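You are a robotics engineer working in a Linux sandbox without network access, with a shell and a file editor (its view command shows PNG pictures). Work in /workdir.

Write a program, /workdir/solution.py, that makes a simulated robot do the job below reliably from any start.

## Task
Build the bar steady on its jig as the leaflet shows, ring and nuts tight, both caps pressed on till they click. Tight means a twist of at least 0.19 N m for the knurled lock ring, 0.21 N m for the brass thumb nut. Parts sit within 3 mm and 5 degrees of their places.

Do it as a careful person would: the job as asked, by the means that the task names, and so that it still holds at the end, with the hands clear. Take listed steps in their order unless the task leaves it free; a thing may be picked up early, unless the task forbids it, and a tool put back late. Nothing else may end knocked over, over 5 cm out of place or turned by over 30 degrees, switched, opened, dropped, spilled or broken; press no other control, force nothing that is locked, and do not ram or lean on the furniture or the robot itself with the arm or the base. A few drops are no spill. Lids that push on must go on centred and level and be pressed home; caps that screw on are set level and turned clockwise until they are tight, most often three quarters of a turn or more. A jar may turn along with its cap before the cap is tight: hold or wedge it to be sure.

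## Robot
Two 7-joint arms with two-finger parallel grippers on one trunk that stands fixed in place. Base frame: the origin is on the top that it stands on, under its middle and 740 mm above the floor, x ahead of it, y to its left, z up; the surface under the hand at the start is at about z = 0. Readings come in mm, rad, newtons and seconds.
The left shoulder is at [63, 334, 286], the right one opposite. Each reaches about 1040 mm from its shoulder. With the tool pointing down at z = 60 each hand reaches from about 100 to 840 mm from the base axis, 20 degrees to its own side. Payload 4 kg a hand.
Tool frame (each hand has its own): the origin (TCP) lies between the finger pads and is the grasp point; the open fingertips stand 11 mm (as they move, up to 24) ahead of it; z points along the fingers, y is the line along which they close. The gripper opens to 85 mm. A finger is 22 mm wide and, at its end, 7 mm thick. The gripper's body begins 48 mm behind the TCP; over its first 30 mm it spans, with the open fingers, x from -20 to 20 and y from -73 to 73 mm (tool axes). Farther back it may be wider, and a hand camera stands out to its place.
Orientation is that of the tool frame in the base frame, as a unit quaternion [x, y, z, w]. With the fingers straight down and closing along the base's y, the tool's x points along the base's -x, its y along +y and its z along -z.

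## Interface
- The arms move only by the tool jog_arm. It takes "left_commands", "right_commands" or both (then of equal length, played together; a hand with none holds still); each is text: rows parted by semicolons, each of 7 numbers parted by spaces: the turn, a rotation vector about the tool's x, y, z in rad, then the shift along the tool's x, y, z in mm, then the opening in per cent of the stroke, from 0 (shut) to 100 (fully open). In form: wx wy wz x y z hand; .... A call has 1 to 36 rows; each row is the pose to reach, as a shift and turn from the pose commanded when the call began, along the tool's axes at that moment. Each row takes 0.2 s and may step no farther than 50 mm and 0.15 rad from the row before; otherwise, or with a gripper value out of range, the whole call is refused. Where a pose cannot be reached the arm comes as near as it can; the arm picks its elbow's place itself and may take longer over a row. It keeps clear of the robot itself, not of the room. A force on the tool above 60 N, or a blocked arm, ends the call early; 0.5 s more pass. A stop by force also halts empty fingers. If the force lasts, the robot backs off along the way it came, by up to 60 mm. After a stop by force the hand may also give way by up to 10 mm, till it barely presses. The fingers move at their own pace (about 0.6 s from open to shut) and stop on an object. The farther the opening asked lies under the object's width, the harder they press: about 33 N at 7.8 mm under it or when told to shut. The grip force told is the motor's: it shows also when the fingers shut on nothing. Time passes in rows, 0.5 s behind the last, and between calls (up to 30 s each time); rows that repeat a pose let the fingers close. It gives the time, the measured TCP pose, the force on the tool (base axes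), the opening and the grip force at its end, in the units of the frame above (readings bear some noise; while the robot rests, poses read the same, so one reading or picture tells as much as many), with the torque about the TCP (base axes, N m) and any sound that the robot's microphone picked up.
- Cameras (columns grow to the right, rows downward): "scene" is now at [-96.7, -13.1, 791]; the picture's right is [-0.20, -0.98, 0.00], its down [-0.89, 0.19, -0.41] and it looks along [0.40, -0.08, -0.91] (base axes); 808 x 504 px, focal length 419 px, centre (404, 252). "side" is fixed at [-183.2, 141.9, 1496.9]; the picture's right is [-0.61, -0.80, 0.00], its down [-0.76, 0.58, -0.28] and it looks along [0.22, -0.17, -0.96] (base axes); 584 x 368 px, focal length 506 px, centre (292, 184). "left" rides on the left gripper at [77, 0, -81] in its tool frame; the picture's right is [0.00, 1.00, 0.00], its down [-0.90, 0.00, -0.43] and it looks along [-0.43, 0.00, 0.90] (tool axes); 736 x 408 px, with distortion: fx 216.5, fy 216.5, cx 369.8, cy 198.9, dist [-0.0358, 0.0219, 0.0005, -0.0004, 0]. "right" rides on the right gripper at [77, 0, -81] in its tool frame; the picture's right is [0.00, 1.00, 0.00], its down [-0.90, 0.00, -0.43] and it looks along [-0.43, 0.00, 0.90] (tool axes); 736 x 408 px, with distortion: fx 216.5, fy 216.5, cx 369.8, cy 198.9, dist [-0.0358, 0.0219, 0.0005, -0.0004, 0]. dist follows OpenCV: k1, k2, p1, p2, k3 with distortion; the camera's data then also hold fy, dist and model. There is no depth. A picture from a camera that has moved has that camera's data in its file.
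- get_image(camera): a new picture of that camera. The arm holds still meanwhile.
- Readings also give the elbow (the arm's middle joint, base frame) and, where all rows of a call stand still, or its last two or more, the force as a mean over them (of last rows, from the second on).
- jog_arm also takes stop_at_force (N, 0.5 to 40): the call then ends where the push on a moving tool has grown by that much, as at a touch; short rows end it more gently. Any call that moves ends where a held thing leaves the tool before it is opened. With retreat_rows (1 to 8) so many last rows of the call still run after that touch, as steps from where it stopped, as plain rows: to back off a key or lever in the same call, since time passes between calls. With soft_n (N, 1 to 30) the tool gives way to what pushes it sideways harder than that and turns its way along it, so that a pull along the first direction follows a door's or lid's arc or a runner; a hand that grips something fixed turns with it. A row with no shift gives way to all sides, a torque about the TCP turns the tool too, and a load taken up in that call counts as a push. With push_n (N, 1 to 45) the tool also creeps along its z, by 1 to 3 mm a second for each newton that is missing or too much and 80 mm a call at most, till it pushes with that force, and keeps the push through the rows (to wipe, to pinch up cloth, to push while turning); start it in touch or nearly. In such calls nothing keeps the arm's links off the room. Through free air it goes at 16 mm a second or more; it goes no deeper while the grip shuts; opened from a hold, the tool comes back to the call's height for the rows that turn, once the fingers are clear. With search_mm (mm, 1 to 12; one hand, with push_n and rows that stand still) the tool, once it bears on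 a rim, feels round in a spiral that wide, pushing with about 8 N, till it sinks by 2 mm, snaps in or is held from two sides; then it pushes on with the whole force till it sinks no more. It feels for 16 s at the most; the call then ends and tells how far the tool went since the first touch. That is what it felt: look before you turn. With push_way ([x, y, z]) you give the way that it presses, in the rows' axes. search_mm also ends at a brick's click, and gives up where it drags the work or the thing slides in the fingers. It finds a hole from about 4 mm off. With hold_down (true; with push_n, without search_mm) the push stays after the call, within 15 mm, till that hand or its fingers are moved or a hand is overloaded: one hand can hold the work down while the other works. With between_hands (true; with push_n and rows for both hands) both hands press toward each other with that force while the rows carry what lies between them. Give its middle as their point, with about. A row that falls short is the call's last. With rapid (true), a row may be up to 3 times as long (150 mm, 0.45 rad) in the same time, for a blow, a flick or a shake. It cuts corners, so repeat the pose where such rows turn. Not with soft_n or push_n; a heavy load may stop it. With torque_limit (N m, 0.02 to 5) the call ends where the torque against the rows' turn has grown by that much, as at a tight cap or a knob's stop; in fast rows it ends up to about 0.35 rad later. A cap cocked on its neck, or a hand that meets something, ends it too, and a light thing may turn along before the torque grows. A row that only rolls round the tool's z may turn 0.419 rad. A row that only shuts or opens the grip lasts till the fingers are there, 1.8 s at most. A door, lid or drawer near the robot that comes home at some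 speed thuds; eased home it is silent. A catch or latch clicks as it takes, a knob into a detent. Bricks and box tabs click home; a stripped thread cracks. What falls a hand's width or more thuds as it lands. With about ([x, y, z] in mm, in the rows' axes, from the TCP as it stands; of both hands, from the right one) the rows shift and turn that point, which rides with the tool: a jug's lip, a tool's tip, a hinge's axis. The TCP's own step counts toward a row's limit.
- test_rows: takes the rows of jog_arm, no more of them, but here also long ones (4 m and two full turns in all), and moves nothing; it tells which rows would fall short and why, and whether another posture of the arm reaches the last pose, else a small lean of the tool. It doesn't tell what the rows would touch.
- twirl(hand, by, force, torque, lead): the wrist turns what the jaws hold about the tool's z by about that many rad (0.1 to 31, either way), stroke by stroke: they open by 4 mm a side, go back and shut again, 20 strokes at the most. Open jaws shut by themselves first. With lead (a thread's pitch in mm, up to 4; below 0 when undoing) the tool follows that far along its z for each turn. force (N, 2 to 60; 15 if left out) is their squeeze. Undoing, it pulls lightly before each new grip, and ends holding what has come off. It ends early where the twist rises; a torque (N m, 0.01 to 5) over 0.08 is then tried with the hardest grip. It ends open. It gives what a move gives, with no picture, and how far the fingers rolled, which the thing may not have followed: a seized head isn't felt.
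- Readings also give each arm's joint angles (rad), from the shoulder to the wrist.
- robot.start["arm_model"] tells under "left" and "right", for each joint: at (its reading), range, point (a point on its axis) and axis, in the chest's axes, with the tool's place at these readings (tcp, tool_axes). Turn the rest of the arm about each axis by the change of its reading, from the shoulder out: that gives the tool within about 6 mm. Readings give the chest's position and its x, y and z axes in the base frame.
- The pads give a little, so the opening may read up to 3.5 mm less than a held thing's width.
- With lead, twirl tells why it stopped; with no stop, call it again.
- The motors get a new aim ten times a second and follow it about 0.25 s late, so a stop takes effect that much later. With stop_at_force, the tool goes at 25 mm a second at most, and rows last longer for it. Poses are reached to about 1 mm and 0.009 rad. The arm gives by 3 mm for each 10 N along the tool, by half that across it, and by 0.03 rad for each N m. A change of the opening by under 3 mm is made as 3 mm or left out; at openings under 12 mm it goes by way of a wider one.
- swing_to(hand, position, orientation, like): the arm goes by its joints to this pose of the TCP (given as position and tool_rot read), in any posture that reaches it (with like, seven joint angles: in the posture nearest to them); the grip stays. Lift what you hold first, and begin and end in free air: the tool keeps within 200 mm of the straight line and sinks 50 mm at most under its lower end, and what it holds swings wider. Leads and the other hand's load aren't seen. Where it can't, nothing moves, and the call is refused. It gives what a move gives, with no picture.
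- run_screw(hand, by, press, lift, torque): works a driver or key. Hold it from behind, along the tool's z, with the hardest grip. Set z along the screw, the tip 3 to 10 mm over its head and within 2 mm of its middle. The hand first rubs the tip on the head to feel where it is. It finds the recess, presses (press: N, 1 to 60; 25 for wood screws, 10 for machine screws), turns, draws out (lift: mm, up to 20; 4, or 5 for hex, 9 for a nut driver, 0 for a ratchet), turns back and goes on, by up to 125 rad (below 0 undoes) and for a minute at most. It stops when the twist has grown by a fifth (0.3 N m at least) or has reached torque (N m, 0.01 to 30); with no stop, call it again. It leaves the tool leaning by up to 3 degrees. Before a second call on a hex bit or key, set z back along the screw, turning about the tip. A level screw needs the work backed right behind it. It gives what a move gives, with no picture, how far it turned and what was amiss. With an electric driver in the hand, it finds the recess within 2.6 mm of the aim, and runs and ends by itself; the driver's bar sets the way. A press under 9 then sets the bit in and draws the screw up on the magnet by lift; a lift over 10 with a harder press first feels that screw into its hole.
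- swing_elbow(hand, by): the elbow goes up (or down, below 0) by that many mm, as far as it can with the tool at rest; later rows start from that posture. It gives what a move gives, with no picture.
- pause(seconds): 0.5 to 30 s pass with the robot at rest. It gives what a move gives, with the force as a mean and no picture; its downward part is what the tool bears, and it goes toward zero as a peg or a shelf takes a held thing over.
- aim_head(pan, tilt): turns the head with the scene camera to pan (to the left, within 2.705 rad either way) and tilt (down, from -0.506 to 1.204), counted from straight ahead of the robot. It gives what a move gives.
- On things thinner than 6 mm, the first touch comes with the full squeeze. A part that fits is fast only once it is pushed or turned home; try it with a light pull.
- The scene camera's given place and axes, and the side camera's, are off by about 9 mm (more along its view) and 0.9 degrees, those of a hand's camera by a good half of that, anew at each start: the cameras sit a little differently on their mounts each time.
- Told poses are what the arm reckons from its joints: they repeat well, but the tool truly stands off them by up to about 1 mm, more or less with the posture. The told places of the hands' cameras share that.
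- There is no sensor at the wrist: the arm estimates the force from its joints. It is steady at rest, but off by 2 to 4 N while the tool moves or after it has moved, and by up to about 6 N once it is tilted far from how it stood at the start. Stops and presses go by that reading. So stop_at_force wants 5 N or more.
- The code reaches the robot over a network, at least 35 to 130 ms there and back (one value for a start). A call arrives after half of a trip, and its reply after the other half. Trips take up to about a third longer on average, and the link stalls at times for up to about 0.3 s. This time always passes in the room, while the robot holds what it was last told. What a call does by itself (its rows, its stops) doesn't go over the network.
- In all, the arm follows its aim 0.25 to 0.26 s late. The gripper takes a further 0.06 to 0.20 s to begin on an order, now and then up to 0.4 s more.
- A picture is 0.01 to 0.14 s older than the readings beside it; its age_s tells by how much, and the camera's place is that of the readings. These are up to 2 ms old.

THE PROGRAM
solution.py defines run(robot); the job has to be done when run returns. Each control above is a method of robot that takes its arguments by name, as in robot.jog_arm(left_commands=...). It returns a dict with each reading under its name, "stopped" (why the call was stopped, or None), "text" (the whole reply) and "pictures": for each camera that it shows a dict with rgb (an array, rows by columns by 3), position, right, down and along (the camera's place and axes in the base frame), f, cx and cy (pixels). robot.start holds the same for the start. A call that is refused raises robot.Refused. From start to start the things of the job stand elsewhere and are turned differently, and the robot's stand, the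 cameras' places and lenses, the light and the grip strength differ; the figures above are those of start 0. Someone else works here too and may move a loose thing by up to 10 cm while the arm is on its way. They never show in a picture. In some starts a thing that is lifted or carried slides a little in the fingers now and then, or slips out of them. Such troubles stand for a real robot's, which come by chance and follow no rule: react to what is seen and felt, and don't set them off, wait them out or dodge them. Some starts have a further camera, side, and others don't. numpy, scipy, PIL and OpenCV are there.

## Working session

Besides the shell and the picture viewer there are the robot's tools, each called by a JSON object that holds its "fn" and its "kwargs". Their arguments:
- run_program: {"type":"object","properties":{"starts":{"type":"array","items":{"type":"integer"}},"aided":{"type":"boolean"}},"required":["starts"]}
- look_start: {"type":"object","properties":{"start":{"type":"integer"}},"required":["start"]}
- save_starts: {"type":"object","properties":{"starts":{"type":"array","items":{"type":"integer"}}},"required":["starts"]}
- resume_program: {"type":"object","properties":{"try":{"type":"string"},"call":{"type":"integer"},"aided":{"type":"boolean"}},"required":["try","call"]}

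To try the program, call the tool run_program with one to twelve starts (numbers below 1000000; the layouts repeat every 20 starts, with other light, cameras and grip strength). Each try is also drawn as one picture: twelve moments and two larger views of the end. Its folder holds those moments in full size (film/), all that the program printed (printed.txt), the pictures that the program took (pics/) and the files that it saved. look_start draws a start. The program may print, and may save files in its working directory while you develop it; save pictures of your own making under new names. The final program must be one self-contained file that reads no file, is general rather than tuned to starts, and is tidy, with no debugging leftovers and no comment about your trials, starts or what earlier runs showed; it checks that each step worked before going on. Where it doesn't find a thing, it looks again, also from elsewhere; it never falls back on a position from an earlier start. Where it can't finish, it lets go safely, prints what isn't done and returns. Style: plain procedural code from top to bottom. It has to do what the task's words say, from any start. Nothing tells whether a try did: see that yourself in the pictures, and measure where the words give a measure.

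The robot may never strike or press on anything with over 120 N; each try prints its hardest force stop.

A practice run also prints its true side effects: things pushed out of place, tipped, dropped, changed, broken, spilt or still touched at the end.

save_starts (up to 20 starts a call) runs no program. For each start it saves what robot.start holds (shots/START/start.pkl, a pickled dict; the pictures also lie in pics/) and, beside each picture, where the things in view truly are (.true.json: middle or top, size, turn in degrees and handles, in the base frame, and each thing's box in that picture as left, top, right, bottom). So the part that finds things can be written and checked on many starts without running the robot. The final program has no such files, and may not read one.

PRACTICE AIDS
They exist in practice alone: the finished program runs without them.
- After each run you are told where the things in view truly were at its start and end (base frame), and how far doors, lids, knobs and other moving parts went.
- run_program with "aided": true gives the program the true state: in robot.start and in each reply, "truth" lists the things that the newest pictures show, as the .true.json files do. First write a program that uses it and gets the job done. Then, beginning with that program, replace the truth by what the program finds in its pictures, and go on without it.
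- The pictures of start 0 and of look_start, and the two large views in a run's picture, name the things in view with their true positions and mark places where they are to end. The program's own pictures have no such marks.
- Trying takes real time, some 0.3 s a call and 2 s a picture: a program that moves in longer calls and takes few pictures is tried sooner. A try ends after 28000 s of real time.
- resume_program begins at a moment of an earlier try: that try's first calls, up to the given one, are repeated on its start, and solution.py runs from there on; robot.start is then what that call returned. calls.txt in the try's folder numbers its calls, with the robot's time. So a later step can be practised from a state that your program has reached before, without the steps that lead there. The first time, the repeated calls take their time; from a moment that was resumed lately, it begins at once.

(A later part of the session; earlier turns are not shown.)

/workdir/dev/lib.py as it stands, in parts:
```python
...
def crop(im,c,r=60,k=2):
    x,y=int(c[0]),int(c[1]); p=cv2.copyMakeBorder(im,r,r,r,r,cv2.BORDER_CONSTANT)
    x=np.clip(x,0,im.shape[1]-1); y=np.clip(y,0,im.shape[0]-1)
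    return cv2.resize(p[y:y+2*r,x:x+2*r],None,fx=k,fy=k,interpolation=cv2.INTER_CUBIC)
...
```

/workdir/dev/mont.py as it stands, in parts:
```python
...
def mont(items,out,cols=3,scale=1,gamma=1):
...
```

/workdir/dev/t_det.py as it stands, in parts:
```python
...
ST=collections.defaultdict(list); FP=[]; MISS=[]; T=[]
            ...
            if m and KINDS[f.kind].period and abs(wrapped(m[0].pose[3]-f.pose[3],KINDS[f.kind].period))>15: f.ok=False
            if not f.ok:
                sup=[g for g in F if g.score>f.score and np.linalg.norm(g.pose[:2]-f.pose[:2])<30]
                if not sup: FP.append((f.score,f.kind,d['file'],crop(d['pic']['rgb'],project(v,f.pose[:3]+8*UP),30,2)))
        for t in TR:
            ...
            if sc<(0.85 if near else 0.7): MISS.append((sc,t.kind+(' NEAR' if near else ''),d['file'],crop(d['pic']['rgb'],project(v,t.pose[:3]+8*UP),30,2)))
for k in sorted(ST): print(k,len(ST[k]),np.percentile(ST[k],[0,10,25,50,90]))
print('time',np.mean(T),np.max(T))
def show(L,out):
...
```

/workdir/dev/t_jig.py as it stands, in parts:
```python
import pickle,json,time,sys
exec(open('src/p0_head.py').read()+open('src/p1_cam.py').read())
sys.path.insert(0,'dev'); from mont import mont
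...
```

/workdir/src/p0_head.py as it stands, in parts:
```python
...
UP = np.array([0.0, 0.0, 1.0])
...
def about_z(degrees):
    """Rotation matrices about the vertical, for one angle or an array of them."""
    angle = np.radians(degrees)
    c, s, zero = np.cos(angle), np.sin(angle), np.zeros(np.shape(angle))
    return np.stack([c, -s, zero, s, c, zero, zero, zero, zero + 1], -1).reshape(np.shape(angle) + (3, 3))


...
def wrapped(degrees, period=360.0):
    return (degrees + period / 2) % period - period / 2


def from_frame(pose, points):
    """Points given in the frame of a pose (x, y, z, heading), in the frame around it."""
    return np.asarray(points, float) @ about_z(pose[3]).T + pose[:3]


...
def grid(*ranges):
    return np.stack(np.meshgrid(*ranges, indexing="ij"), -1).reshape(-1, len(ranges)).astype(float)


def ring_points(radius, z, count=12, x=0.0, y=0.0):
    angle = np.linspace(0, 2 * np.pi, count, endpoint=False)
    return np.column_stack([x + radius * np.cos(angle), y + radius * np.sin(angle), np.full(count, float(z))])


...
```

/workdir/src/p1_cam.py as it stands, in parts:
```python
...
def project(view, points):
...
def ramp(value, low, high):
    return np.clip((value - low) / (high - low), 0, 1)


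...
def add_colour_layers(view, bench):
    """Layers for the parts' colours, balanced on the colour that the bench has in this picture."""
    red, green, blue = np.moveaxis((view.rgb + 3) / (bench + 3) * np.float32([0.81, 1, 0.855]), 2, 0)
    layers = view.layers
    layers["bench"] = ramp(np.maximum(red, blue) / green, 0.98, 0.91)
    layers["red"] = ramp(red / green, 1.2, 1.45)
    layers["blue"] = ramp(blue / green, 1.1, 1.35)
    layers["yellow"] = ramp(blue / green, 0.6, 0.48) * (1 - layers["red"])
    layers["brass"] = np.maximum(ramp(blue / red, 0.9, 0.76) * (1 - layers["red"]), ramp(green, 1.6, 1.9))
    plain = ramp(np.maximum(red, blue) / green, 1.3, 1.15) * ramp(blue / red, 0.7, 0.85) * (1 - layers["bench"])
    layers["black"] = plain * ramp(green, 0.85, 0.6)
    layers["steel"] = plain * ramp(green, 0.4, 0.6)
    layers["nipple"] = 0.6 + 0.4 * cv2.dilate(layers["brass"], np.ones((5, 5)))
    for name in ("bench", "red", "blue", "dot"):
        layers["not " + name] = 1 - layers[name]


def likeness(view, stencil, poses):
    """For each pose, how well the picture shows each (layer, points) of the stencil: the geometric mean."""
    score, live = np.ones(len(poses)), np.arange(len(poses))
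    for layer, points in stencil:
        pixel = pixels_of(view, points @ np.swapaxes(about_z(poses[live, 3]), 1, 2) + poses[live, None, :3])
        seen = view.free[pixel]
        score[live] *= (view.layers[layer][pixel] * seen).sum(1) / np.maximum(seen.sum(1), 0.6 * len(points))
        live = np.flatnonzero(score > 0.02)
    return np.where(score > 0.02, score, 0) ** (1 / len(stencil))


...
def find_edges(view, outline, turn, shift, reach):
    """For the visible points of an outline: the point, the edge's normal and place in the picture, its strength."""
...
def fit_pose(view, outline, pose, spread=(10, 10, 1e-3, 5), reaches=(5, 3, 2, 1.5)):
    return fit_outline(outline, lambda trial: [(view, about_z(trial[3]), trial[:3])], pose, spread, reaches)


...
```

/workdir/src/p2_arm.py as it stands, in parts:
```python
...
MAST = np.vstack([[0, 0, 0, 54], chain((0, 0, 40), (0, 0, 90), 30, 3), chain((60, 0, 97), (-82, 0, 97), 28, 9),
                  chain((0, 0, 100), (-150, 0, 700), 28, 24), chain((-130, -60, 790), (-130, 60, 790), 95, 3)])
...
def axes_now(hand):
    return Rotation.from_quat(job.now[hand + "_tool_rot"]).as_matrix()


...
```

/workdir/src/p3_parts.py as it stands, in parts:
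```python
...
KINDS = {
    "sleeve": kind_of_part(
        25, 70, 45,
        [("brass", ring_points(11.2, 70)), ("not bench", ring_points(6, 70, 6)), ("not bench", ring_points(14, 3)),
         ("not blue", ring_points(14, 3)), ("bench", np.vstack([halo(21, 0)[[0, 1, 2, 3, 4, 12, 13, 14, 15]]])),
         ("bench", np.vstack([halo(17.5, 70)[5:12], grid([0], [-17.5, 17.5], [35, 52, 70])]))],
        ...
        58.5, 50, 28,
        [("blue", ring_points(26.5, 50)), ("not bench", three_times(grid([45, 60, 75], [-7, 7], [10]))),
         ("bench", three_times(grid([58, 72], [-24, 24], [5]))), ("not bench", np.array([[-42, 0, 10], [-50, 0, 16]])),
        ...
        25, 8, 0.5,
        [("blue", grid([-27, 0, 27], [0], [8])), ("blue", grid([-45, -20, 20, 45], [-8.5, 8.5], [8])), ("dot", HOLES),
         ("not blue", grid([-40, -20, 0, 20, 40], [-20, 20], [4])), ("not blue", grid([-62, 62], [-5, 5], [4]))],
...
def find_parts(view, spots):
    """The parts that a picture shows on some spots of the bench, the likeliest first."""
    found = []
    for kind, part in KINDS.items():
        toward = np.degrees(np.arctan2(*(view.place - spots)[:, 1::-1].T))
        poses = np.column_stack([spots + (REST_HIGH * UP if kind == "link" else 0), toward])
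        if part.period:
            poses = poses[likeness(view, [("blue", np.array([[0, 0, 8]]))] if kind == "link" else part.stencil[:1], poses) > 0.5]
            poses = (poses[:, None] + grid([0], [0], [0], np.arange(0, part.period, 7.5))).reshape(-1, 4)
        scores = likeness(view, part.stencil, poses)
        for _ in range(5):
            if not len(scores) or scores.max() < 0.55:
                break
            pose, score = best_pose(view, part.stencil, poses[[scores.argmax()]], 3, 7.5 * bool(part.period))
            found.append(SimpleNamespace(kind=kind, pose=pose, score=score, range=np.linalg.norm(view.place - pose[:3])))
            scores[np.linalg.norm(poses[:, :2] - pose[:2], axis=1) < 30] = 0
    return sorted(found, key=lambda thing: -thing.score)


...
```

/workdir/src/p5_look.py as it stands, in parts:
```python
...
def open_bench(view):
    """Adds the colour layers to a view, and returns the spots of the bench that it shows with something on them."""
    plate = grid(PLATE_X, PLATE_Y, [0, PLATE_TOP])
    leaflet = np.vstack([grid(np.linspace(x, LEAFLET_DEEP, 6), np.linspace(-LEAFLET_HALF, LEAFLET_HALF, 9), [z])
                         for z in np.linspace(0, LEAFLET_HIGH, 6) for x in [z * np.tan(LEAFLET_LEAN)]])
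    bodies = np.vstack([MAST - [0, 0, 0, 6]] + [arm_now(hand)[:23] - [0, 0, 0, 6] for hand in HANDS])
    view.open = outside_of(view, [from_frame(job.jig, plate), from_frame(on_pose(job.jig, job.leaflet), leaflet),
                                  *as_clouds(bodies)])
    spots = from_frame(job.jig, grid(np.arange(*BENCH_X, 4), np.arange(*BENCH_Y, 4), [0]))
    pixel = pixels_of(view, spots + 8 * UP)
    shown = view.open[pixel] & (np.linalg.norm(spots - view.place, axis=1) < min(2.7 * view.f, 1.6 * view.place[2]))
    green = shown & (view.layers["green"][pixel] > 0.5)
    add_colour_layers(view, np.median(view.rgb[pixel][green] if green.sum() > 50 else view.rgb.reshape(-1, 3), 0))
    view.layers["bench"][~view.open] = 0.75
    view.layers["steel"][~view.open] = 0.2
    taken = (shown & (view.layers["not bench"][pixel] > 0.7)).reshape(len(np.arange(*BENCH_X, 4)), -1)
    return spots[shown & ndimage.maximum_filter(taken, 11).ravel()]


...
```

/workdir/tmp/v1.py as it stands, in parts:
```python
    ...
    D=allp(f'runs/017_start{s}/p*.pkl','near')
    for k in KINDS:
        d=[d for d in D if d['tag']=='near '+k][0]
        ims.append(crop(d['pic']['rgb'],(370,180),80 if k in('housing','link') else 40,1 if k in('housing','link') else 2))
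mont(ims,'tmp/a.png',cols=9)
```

View /workdir/tmp/a.png

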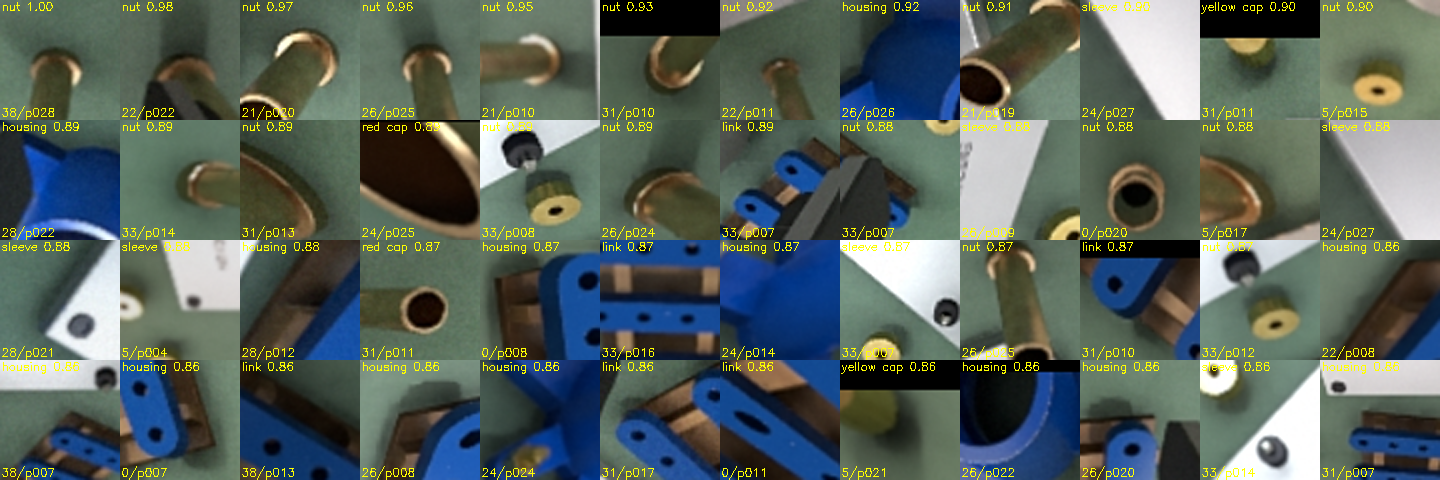

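View /workdir/tmp/b.png

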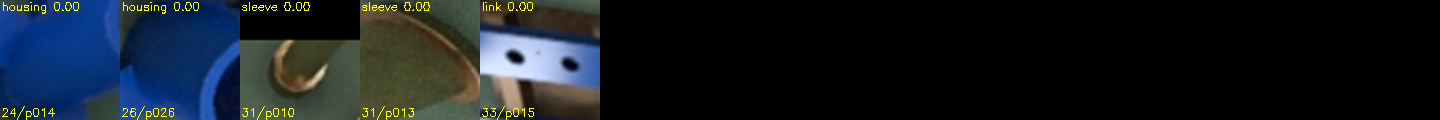

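```bash
cd /workdir && python3 - <<'EOF'
p=open('src/p1_cam.py').read()
p=p.replace('''np.maximum(ramp(blue / red, 0.9, 0.76) * (1 - layers["red"]), ramp(green, 1.6, 1.9))''','''np.maximum(ramp(blue / red, 0.9, 0.76) * (1 - layers["red"]) * ramp(green, 0.55, 0.8),
                                 ramp(green, 1.6, 1.9))''')
open('src/p1_cam.py','w').write(p)
p=open('src/p5_look.py').read()
p=p.replace("np.vstack([MAST - [0, 0, 0, 6]]","np.vstack([MAST[:-5] - [0, 0, 0, 6]]")
p=p.replace('''    view.layers["steel"][~view.open] = 0.2
''','''    view.layers["steel"][~view.open] = 0.2
    view.layers["brass"][~view.open] *= 0.8
''')
open('src/p5_look.py','w').write(p)
p=open('src/p3_parts.py').read()
p=p.replace("scores.max() < 0.55","scores.max() < 0.65")
p=p.replace('''            found.append(SimpleNamespace(kind=kind, pose=pose, score=score, range=np.linalg.norm(view.place - pose[:3])))
''','''            if score > 0.8:
                fitted, share = fit_pose(view, part.outline, pose, (2, 2, 1e-3, 3 if part.period else 1e-3), (3, 2, 1.5))
                found.append(SimpleNamespace(kind=kind, pose=fitted, score=score, share=share, coarse=pose,
                                             range=np.linalg.norm(view.place - pose[:3])))
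''')
open('src/p3_parts.py','w').write(p)
p=open('dev/t_det.py').read()
p=p.replace("            if not f.ok:\n","""            near=d['tag']=='near '+f.kind and np.linalg.norm(project(v,f.pose[:3])-[370,170])<60
            ALL.append((f.kind,f.ok,'near' if near else 'scene' if d['cam']=='scene' else 'far',f.score,f.share,*((f.pose-m[0].pose)[[0,1]] if m else (0,0)),wrapped(f.pose[3]-m[0].pose[3],KINDS[f.kind].period or 1e-9) if m else 0))
            if not f.ok:
""").replace("T=[]","T=[]; ALL=[]")
p=p.replace("print('time'","""for k in KINDS:
    for w in ('near','far','scene'):
        a=np.array([x[3:] for x in ALL if x[0]==k and x[1] and x[2]==w]); b=np.array([x[3:] for x in ALL if x[0]==k and not x[1] and x[2]==w])
        if len(a): print('%-10s %-5s TP n%3d score'%(k,w,len(a)),np.percentile(a[:,0],[0,10,50]),'share',np.percentile(a[:,1],[0,10,50]),'err',np.percentile(np.hypot(a[:,2],a[:,3]),[50,100]),'ang %.1f'%np.abs(a[:,4]).max(),end=' | ')
        if len(b): print('FP n%d'%len(b),np.percentile(b[:,0],[90,100]),np.percentile(b[:,1],[50,90,100]),end='')
        print()
print('time'""").replace("for k in sorted(ST): print(k,len(ST[k]),np.percentile(ST[k],[0,10,25,50,90]))\n","")
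p=p.replace("FP.append((f.score,f.kind,","FP.append((f.score,f.kind[:6]+' %.1f'%f.share,")
open('dev/t_det.py','w').write(p)
EOF
python3 dev/t_det.py runs/018_start* runs/017_start{0,5}
```

```text
sleeve     near  TP n 10 score [0.84 0.94 0.98] share [0.58 0.63 0.76] err [0.98 1.54] ang 0.0 | 
sleeve     far   TP n 36 score [0.8  0.89 0.96] share [0.49 0.54 0.79] err [1.34 2.94] ang 0.0 | FP n24 [0.86 0.88] [0.31 0.48 0.5 ]
sleeve     scene TP n 16 score [0.84 0.94 0.96] share [0.7  0.72 0.77] err [10.38 36.55] ang 0.0 | FP n22 [0.86 0.87] [0.52 0.63 0.74]
housing    near  TP n 10 score [0.88 0.92 1.  ] share [0.41 0.69 0.76] err [1.32 3.87] ang 1.8 | FP n4 [0.83 0.83] [0.4  0.42 0.43]
housing    far   TP n 24 score [0.81 0.86 0.93] share [0.2  0.27 0.67] err [ 2.88 13.95] ang 10.0 | FP n145 [0.86 0.89] [0.3  0.41 0.52]
housing    scene TP n 13 score [0.88 0.89 0.89] share [0.84 0.89 0.94] err [13.69 34.57] ang 1.3 | FP n39 [0.83 0.87] [0.41 0.48 0.52]
bearing    near  TP n 20 score [0.98 0.99 1.  ] share [0.76 0.78 0.89] err [0.79 1.73] ang 0.0 | 
bearing    far   TP n 82 score [0.83 0.97 1.  ] share [0.31 0.65 0.85] err [1.27 4.26] ang 0.0 | FP n1 [0.8 0.8] [0.1 0.1 0.1]
bearing    scene TP n 38 score [0.96 0.98 1.  ] share [0.72 0.77 0.85] err [10.45 34.95] ang 0.0 | 
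spacer     near  TP n 10 score [0.89 0.9  0.99] share [0.52 0.56 0.62] err [1.02 1.88] ang 0.0 | 
spacer     far   TP n 34 score [0.8  0.92 0.99] share [0.32 0.43 0.54] err [1.83 5.29] ang 0.0 | FP n1 [0.81 0.81] [0.15 0.15 0.15]
spacer     scene TP n  6 score [0.82 0.83 0.89] share [0.59 0.63 0.83] err [ 5.9  16.79] ang 0.0 | FP n3 [0.82 0.82] [0.12 0.25 0.29]
lock ring  near  TP n 10 score [0.89 0.89 1.  ] share [0.82 0.86 0.88] err [0.51 1.03] ang 0.0 | 
lock ring  far   TP n 41 score [0.9  0.99 1.  ] share [0.69 0.76 0.84] err [1.16 3.05] ang 0.0 | FP n1 [0.8 0.8] [0.25 0.25 0.25]
lock ring  scene TP n 10 score [0.8  0.94 1.  ] share [0.38 0.69 0.88] err [10.61 36.94] ang 0.0 | FP n1 [0.83 0.83] [0.15 0.15 0.15]
link       near  TP n 49 score [0.92 0.99 1.  ] share [0.33 0.63 0.92] err [0.69 3.61] ang 4.2 | FP n6 [0.83 0.84] [0.34 0.39 0.4 ]
link       far   TP n149 score [0.85 0.93 1.  ] share [0.22 0.38 0.9 ] err [ 1.54 13.43] ang 12.0 | FP n105 [0.86 0.89] [0.41 0.57 0.65]
link       scene TP n 37 score [0.8  0.94 1.  ] share [0.42 0.71 0.95] err [12.85 37.76] ang 13.2 | FP n33 [0.86 0.89] [0.52 0.64 0.67]
nut        near  TP n 29 score [0.95 1.   1.  ] share [0.37 0.45 0.79] err [0.97 4.62] ang 0.0 | 
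nut        far   TP n131 score [0.84 1.   1.  ] share [0.21 0.38 0.78] err [1.41 8.24] ang 0.0 | FP n12 [0.89 0.91] [0.49 0.54 0.6 ]
nut        scene TP n 29 score [1. 1. 1.] share [0.78 0.78 0.86] err [11.11 20.73] ang 0.0 | FP n12 [0.89 0.92] [0.55 0.65 0.71]
red cap    near  TP n 10 score [1. 1. 1.] share [0.4  0.54 0.72] err [1.07 2.61] ang 0.0 | 
red cap    far   TP n 60 score [0.91 1.   1.  ] share [0.2  0.47 0.72] err [ 1.64 11.58] ang 0.0 | FP n23 [0.88 0.9 ] [0.48 0.56 0.56]
red cap    scene TP n 18 score [1. 1. 1.] share [0.84 0.98 1.  ] err [12.03 33.17] ang 0.0 | FP n17 [0.88 0.92] [0.72 0.83 0.92]
yellow cap near  TP n 10 score [0.97 0.98 0.99] share [0.34 0.63 0.76] err [0.95 2.83] ang 0.0 | 
yellow cap far   TP n 40 score [0.93 0.98 1.  ] share [0.21 0.32 0.77] err [ 2.35 11.78] ang 0.0 | FP n5 [0.88 0.9 ] [0.47 0.66 0.73]
yellow cap scene TP n  9 score [0.89 0.93 0.96] share [0.61 0.68 0.71] err [16.37 33.1 ] ang 0.0 | 
time 0.12850211096591638 0.39289093017578125
201 18
```

```bash
cd /workdir && python3 -c "
import sys; sys.path.insert(0,'dev'); from mont import mont
mont(['tmp/a.png','tmp/b.png'],'tmp/c.png',cols=1)"
```

```text
(no output)
```

View /workdir/tmp/c.png

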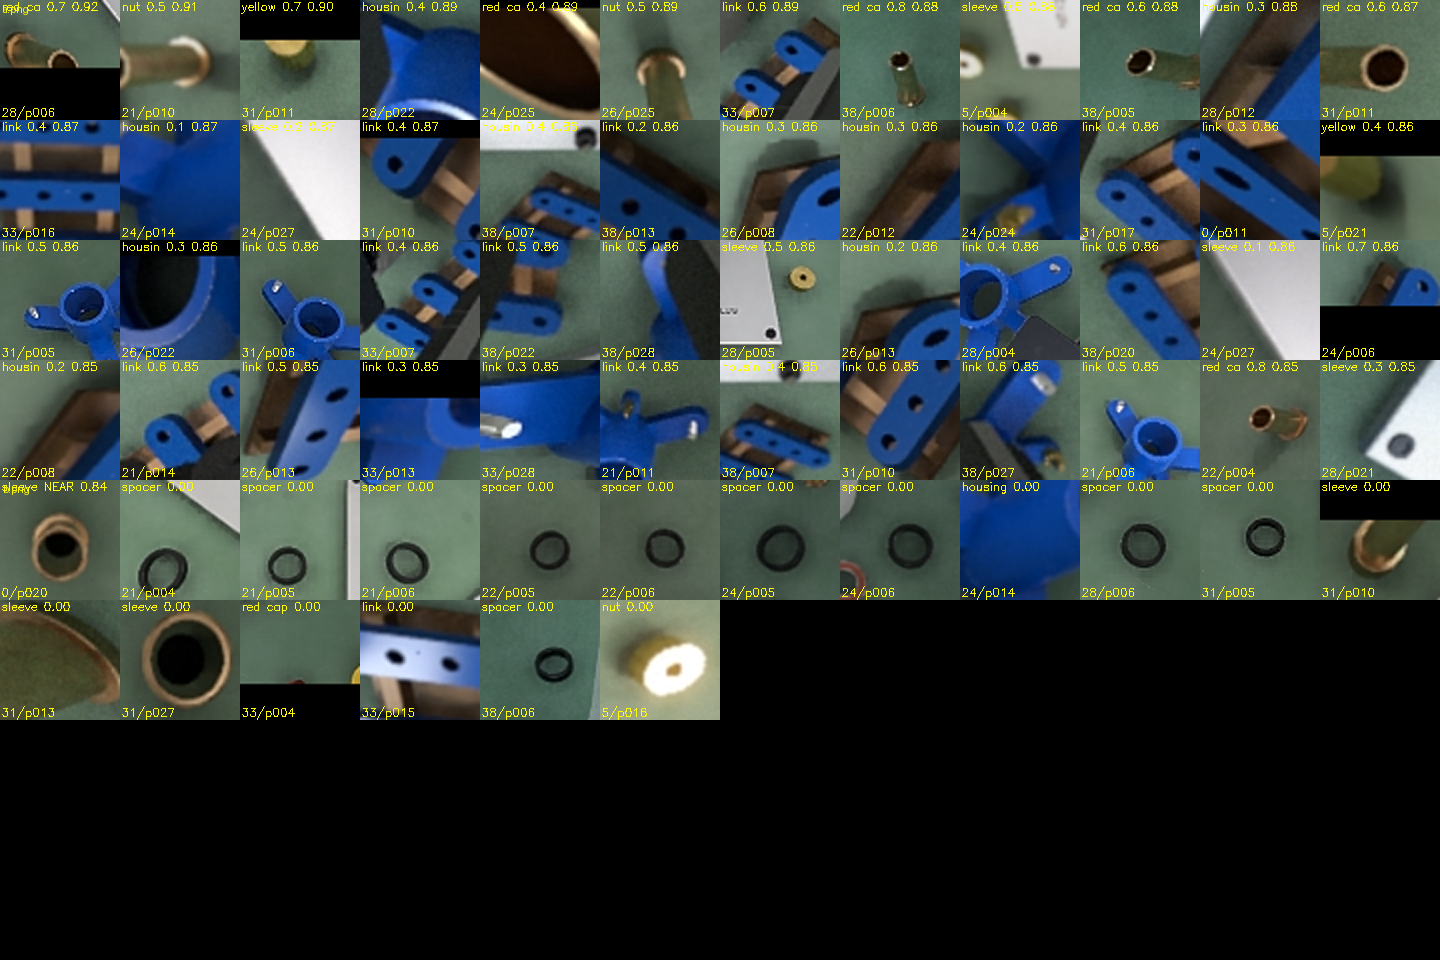

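```bash
cd /workdir && python3 - <<'EOF'
p=open('src/p1_cam.py').read()
a=p.index('    layers["bench"] = ramp'); b=p.index('def likeness')
p=p[:a]+'''    white, neutral = ramp(green, 1.6, 1.9), ramp(np.maximum(red, blue) / green, 1.3, 1.15) * ramp(blue / red, 0.7, 0.85)
    layers["bench"] = ramp(np.maximum(red, blue) / green, 0.98, 0.91)
    layers["dark"] = ramp(green, 0.85, 0.6)
    layers["red"] = ramp(red / green, 1.2, 1.45) * ramp(red, 0.35, 0.55)
    layers["blue"] = ramp(blue / green, 1.1, 1.35)
    layers["paint"] = np.maximum(layers["blue"], 0.9 * white)
    layers["yellow"] = ramp(blue / green, 0.6, 0.48) * (1 - layers["red"])
    layers["brass"] = np.maximum(ramp(blue / red, 0.9, 0.76) * (1 - layers["red"]) * ramp(green, 0.55, 0.8), white)
    layers["nipple"] = 0.6 + 0.4 * cv2.dilate(layers["brass"], np.ones((5, 5)))
    layers["black"] = neutral * layers["dark"] * np.maximum(1 - layers["bench"], layers["dot"])
    layers["steel"] = neutral * ramp(green, 0.4, 0.6) * (1 - layers["bench"])
    layers["bench"] *= 1 - 0.5 * layers["black"]
    for name in ("bench", "red", "blue", "dot"):
        layers["not " + name] = 1 - layers[name]


'''+p[b:]
open('src/p1_cam.py','w').write(p)
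p=open('src/p3_parts.py').read()
p=p.replace('("not bench", ring_points(6, 70, 6))','("dark", ring_points(6, 70, 6))')
p=p.replace('''[("blue", grid([-27, 0, 27], [0], [8])), ("blue", grid([-45''','''[("paint", grid([-27, 0, 27], [0], [8])), ("paint", grid([-45''')
p=p.replace('''[("blue", np.array([[0, 0, 8]]))]''','''[("paint", np.array([[0, 0, 8]]))]''')
p=p.replace('''[("blue", ring_points(26.5, 50))''','''[("paint", ring_points(26.5, 50)), ("blue", ring_points(26.5, 30))''')
open('src/p3_parts.py','w').write(p)
p=open('src/p5_look.py').read()
p=p.replace('''    view.layers["steel"][~view.open] = 0.2
    view.layers["brass"][~view.open] *= 0.8
''','''    view.layers["steel"][~view.open] = 0.2
    view.layers["brass"][~view.open] *= 0.8
    view.layers["paint"][~view.open] = view.layers["blue"][~view.open]
''').replace('["not bench"][pixel] > 0.7','["not bench"][pixel] > 0.45')
open('src/p5_look.py','w').write(p)
p=open('dev/t_det.py').read()
p=p.replace("            if not f.ok:\n","""            if near and m and np.hypot(*(f.pose-m[0].pose)[:2])>1.9:
                im=cv2.resize(d['pic']['rgb'],None,fx=4,fy=4,interpolation=cv2.INTER_CUBIC)
                for P,col in ((f.pose,(255,255,0)),(m[0].pose,(255,0,255))):
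                    for q in project(v,from_frame(P,find_edges(v,KINDS[f.kind].outline,about_z(P[3]),P[:3],2)[0])): cv2.circle(im,tuple(np.round((q+.5)*4-.5).astype(int)),1,col,-1)
                WORST.append(crop(im,4*project(v,f.pose[:3]+8*UP),120,1)); print(d['file'],f.kind,f.pose-m[0].pose,f.coarse-m[0].pose,'tilt %.0f'%np.degrees(np.arccos(-axes_now(d['cam'])[2,2])),C[d['cam']][0][3:6])
            if not f.ok:
""").replace("ALL=[]","ALL=[]; WORST=[]")+"\nif WORST: mont(WORST[:12],'tmp/c.png',cols=6)\n"
open('dev/t_det.py','w').write(p)
EOF
python3 dev/t_det.py runs/018_start* runs/017_start{0,5} | cut -c1-170
```

```text
runs/018_start21/p015.pkl nut [  2.08  -0.25   0.33 -79.72] [  3.82   0.37   0.33 -79.72] tilt 0 [ 5.17  2.39 -5.54]
runs/018_start21/p022.pkl spacer [  1.11   3.38   0.33 116.59] [  1.3    4.14   0.33 116.59] tilt 0 [ 5.17  2.39 -5.54]
runs/018_start22/p022.pkl spacer [  0.25   2.43   0.05 106.02] [  0.94   4.32   0.05 106.02] tilt 0 [-2.55 -0.56 -1.32]
runs/018_start24/p020.pkl nut [   2.45    1.61    0.24 -167.82] [   2.36    2.74    0.24 -167.82] tilt 0 [ 1.39 -5.23  1.22]
runs/018_start26/p020.pkl nut [  2.53   1.19   0.12 -86.39] [  3.97   2.3    0.12 -86.39] tilt 0 [-2.41 -4.    1.26]
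runs/018_start26/p025.pkl housing [2.09 0.51 0.12 1.69] [ 0.94 -0.79  0.12  0.43] tilt 0 [-2.41 -4.    1.26]
runs/018_start26/p027.pkl link [  0.34   2.94   0.2  184.24] [  0.4    4.27   0.2  181.72] tilt 0 [4.02 2.83 1.69]
runs/018_start28/p019.pkl link [-3.    0.   -0.43 -0.74] [-3.72 -0.63 -0.43 -0.7 ] tilt 0 [ 4.33  2.04 13.87]
runs/018_start28/p025.pkl nut [   1.28    2.4    -0.03 -156.54] [   2.13    3.26   -0.03 -156.54] tilt 30 [-1.77  2.09  2.29]
runs/018_start31/p015.pkl yellow cap [   2.76   -1.69    0.18 -121.47] [   3.63   -1.35    0.18 -121.47] tilt 0 [ 0.82  3.06 -2.04]
runs/018_start31/p018.pkl link [-2.16 -0.86  0.18 -3.66] [-4.   -0.81  0.18 -1.93] tilt 15 [ 0.82  3.06 -2.04]
runs/018_start31/p019.pkl link [-3.59  0.41  0.18 -0.26] [-4.48 -0.41  0.18 -1.83] tilt 15 [ 0.82  3.06 -2.04]
runs/018_start31/p022.pkl nut [  2.44   1.11   0.18 134.46] [  4.2    1.79   0.18 134.46] tilt 0 [ 0.82  3.06 -2.04]
runs/018_start31/p023.pkl spacer [  1.12   3.03   0.18 -45.58] [  1.89   4.18   0.18 -45.58] tilt 0 [ 0.82  3.06 -2.04]
runs/018_start33/p028.pkl spacer [   4.21   -0.21    0.03 -149.15] [   4.26   -0.22    0.03 -149.15] tilt 0 [-2.62 -3.43  9.47]
runs/018_start38/p022.pkl yellow cap [  1.36   2.48   0.03 -60.45] [  1.36   3.01   0.03 -60.45] tilt 0 [-0.3   2.46 -0.43]
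runs/018_start38/p028.pkl spacer [  2.01   1.86   0.03 150.17] [  3.53   3.     0.03 150.17] tilt 0 [-0.3   2.46 -0.43]
runs/017_start0/p019.pkl spacer [ 1.82  6.08  0.08 29.43] [ 2.18  4.8   0.08 29.43] tilt 0 [ 1.93  0.84 -3.59]
runs/017_start0/p025.pkl red cap [  -1.87    0.68    0.2  -131.33] [  -3.78    2.94    0.2  -131.33] tilt 0 [-0.98  0.25 -2.46]
runs/017_start5/p013.pkl yellow cap [  2.77   0.79  -0.07 132.31] [  4.43  -0.13  -0.07 132.31] tilt 0 [2.18 2.14 8.09]
sleeve     near  TP n 10 score [0.92 0.94 0.97] share [0.58 0.63 0.77] err [0.96 1.54] ang 0.0 | 
sleeve     far   TP n 36 score [0.8  0.88 0.95] share [0.49 0.52 0.79] err [1.26 2.94] ang 0.0 | 
sleeve     scene TP n 16 score [0.83 0.94 0.95] share [0.7  0.71 0.78] err [10.37 36.44] ang 0.0 | 
housing    near  TP n 10 score [0.89 0.95 1.  ] share [0.72 0.72 0.75] err [1.32 2.15] ang 1.7 | FP n2 [0.82 0.82] [0.39 0.4  0.41]
housing    far   TP n 24 score [0.81 0.88 0.94] share [0.22 0.25 0.66] err [ 2.88 13.77] ang 7.9 | FP n60 [0.85 0.9 ] [0.27 0.4  0.51]
housing    scene TP n 13 score [0.89 0.9  0.91] share [0.84 0.88 0.95] err [13.59 34.62] ang 1.3 | FP n13 [0.83 0.83] [0.43 0.47 0.5 ]
bearing    near  TP n 20 score [0.95 0.96 1.  ] share [0.76 0.81 0.89] err [0.85 1.71] ang 0.0 | 
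bearing    far   TP n 82 score [0.81 0.94 0.99] share [0.41 0.69 0.85] err [1.26 3.87] ang 0.0 | 
bearing    scene TP n 38 score [0.93 0.96 0.99] share [0.72 0.77 0.85] err [10.29 34.99] ang 0.0 | 
spacer     near  TP n 10 score [0.97 0.97 0.99] share [0.39 0.43 0.51] err [2.59 6.35] ang 0.0 | 
spacer     far   TP n 35 score [0.92 0.96 0.99] share [0.32 0.35 0.45] err [4.43 9.64] ang 0.0 | FP n2 [0.83 0.83] [0.29 0.42 0.46]
spacer     scene TP n 16 score [0.87 0.9  0.93] share [0.45 0.54 0.73] err [10.95 34.17] ang 0.0 | FP n1 [0.8 0.8] [0.29 0.29 0.29]
lock ring  near  TP n 10 score [0.88 0.88 0.99] share [0.82 0.85 0.88] err [0.51 0.96] ang 0.0 | 
lock ring  far   TP n 41 score [0.89 0.98 1.  ] share [0.39 0.7  0.83] err [1.23 4.34] ang 0.0 | FP n1 [0.8 0.8] [0.25 0.25 0.25]
lock ring  scene TP n 10 score [0.8  0.92 0.97] share [0.38 0.69 0.88] err [10.53 36.94] ang 0.0 | FP n1 [0.82 0.82] [0.15 0.15 0.15]
link       near  TP n 49 score [0.93 0.99 1.  ] share [0.33 0.63 0.92] err [0.74 3.61] ang 4.2 | FP n6 [0.83 0.84] [0.34 0.39 0.4 ]
link       far   TP n149 score [0.86 0.93 1.  ] share [0.22 0.38 0.9 ] err [ 1.55 13.43] ang 12.0 | FP n108 [0.86 0.89] [0.43 0.57 0.66]
link       scene TP n 37 score [0.8  0.94 1.  ] share [0.42 0.71 0.95] err [12.85 37.76] ang 13.2 | FP n33 [0.86 0.89] [0.52 0.64 0.67]
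nut        near  TP n 29 score [0.95 0.98 0.99] share [0.43 0.49 0.81] err [0.86 2.94] ang 0.0 | 
nut        far   TP n131 score [0.82 0.98 1.  ] share [0.27 0.44 0.8 ] err [1.37 8.17] ang 0.0 | FP n12 [0.87 0.89] [0.48 0.55 0.59]
nut        scene TP n 29 score [0.95 0.97 1.  ] share [0.78 0.79 0.86] err [11.33 20.9 ] ang 0.0 | FP n12 [0.88 0.9 ] [0.55 0.71 0.78]
red cap    near  TP n 10 score [0.99 1.   1.  ] share [0.24 0.56 0.76] err [1.01 1.99] ang 0.0 | 
red cap    far   TP n 60 score [0.86 0.99 1.  ] share [0.32 0.64 0.76] err [ 1.56 11.58] ang 0.0 | FP n2 [0.82 0.82] [0.52 0.58 0.6 ]
red cap    scene TP n 18 score [1. 1. 1.] share [0.92 1.   1.  ] err [12.08 33.2 ] ang 0.0 | 
yellow cap near  TP n 10 score [0.93 0.95 0.98] share [0.3  0.34 0.7 ] err [1.07 3.23] ang 0.0 | 
yellow cap far   TP n 40 score [0.93 0.95 1.  ] share [0.21 0.39 0.78] err [ 2.38 11.78] ang 0.0 | FP n8 [0.87 0.9 ] [0.41 0.73 0.73]
yellow cap scene TP n  9 score [0.89 0.89 0.91] share [0.61 0.66 0.71] err [16.37 33.12] ang 0.0 | 
time 0.15687797206347107 0.4969038963317871
136 7
```

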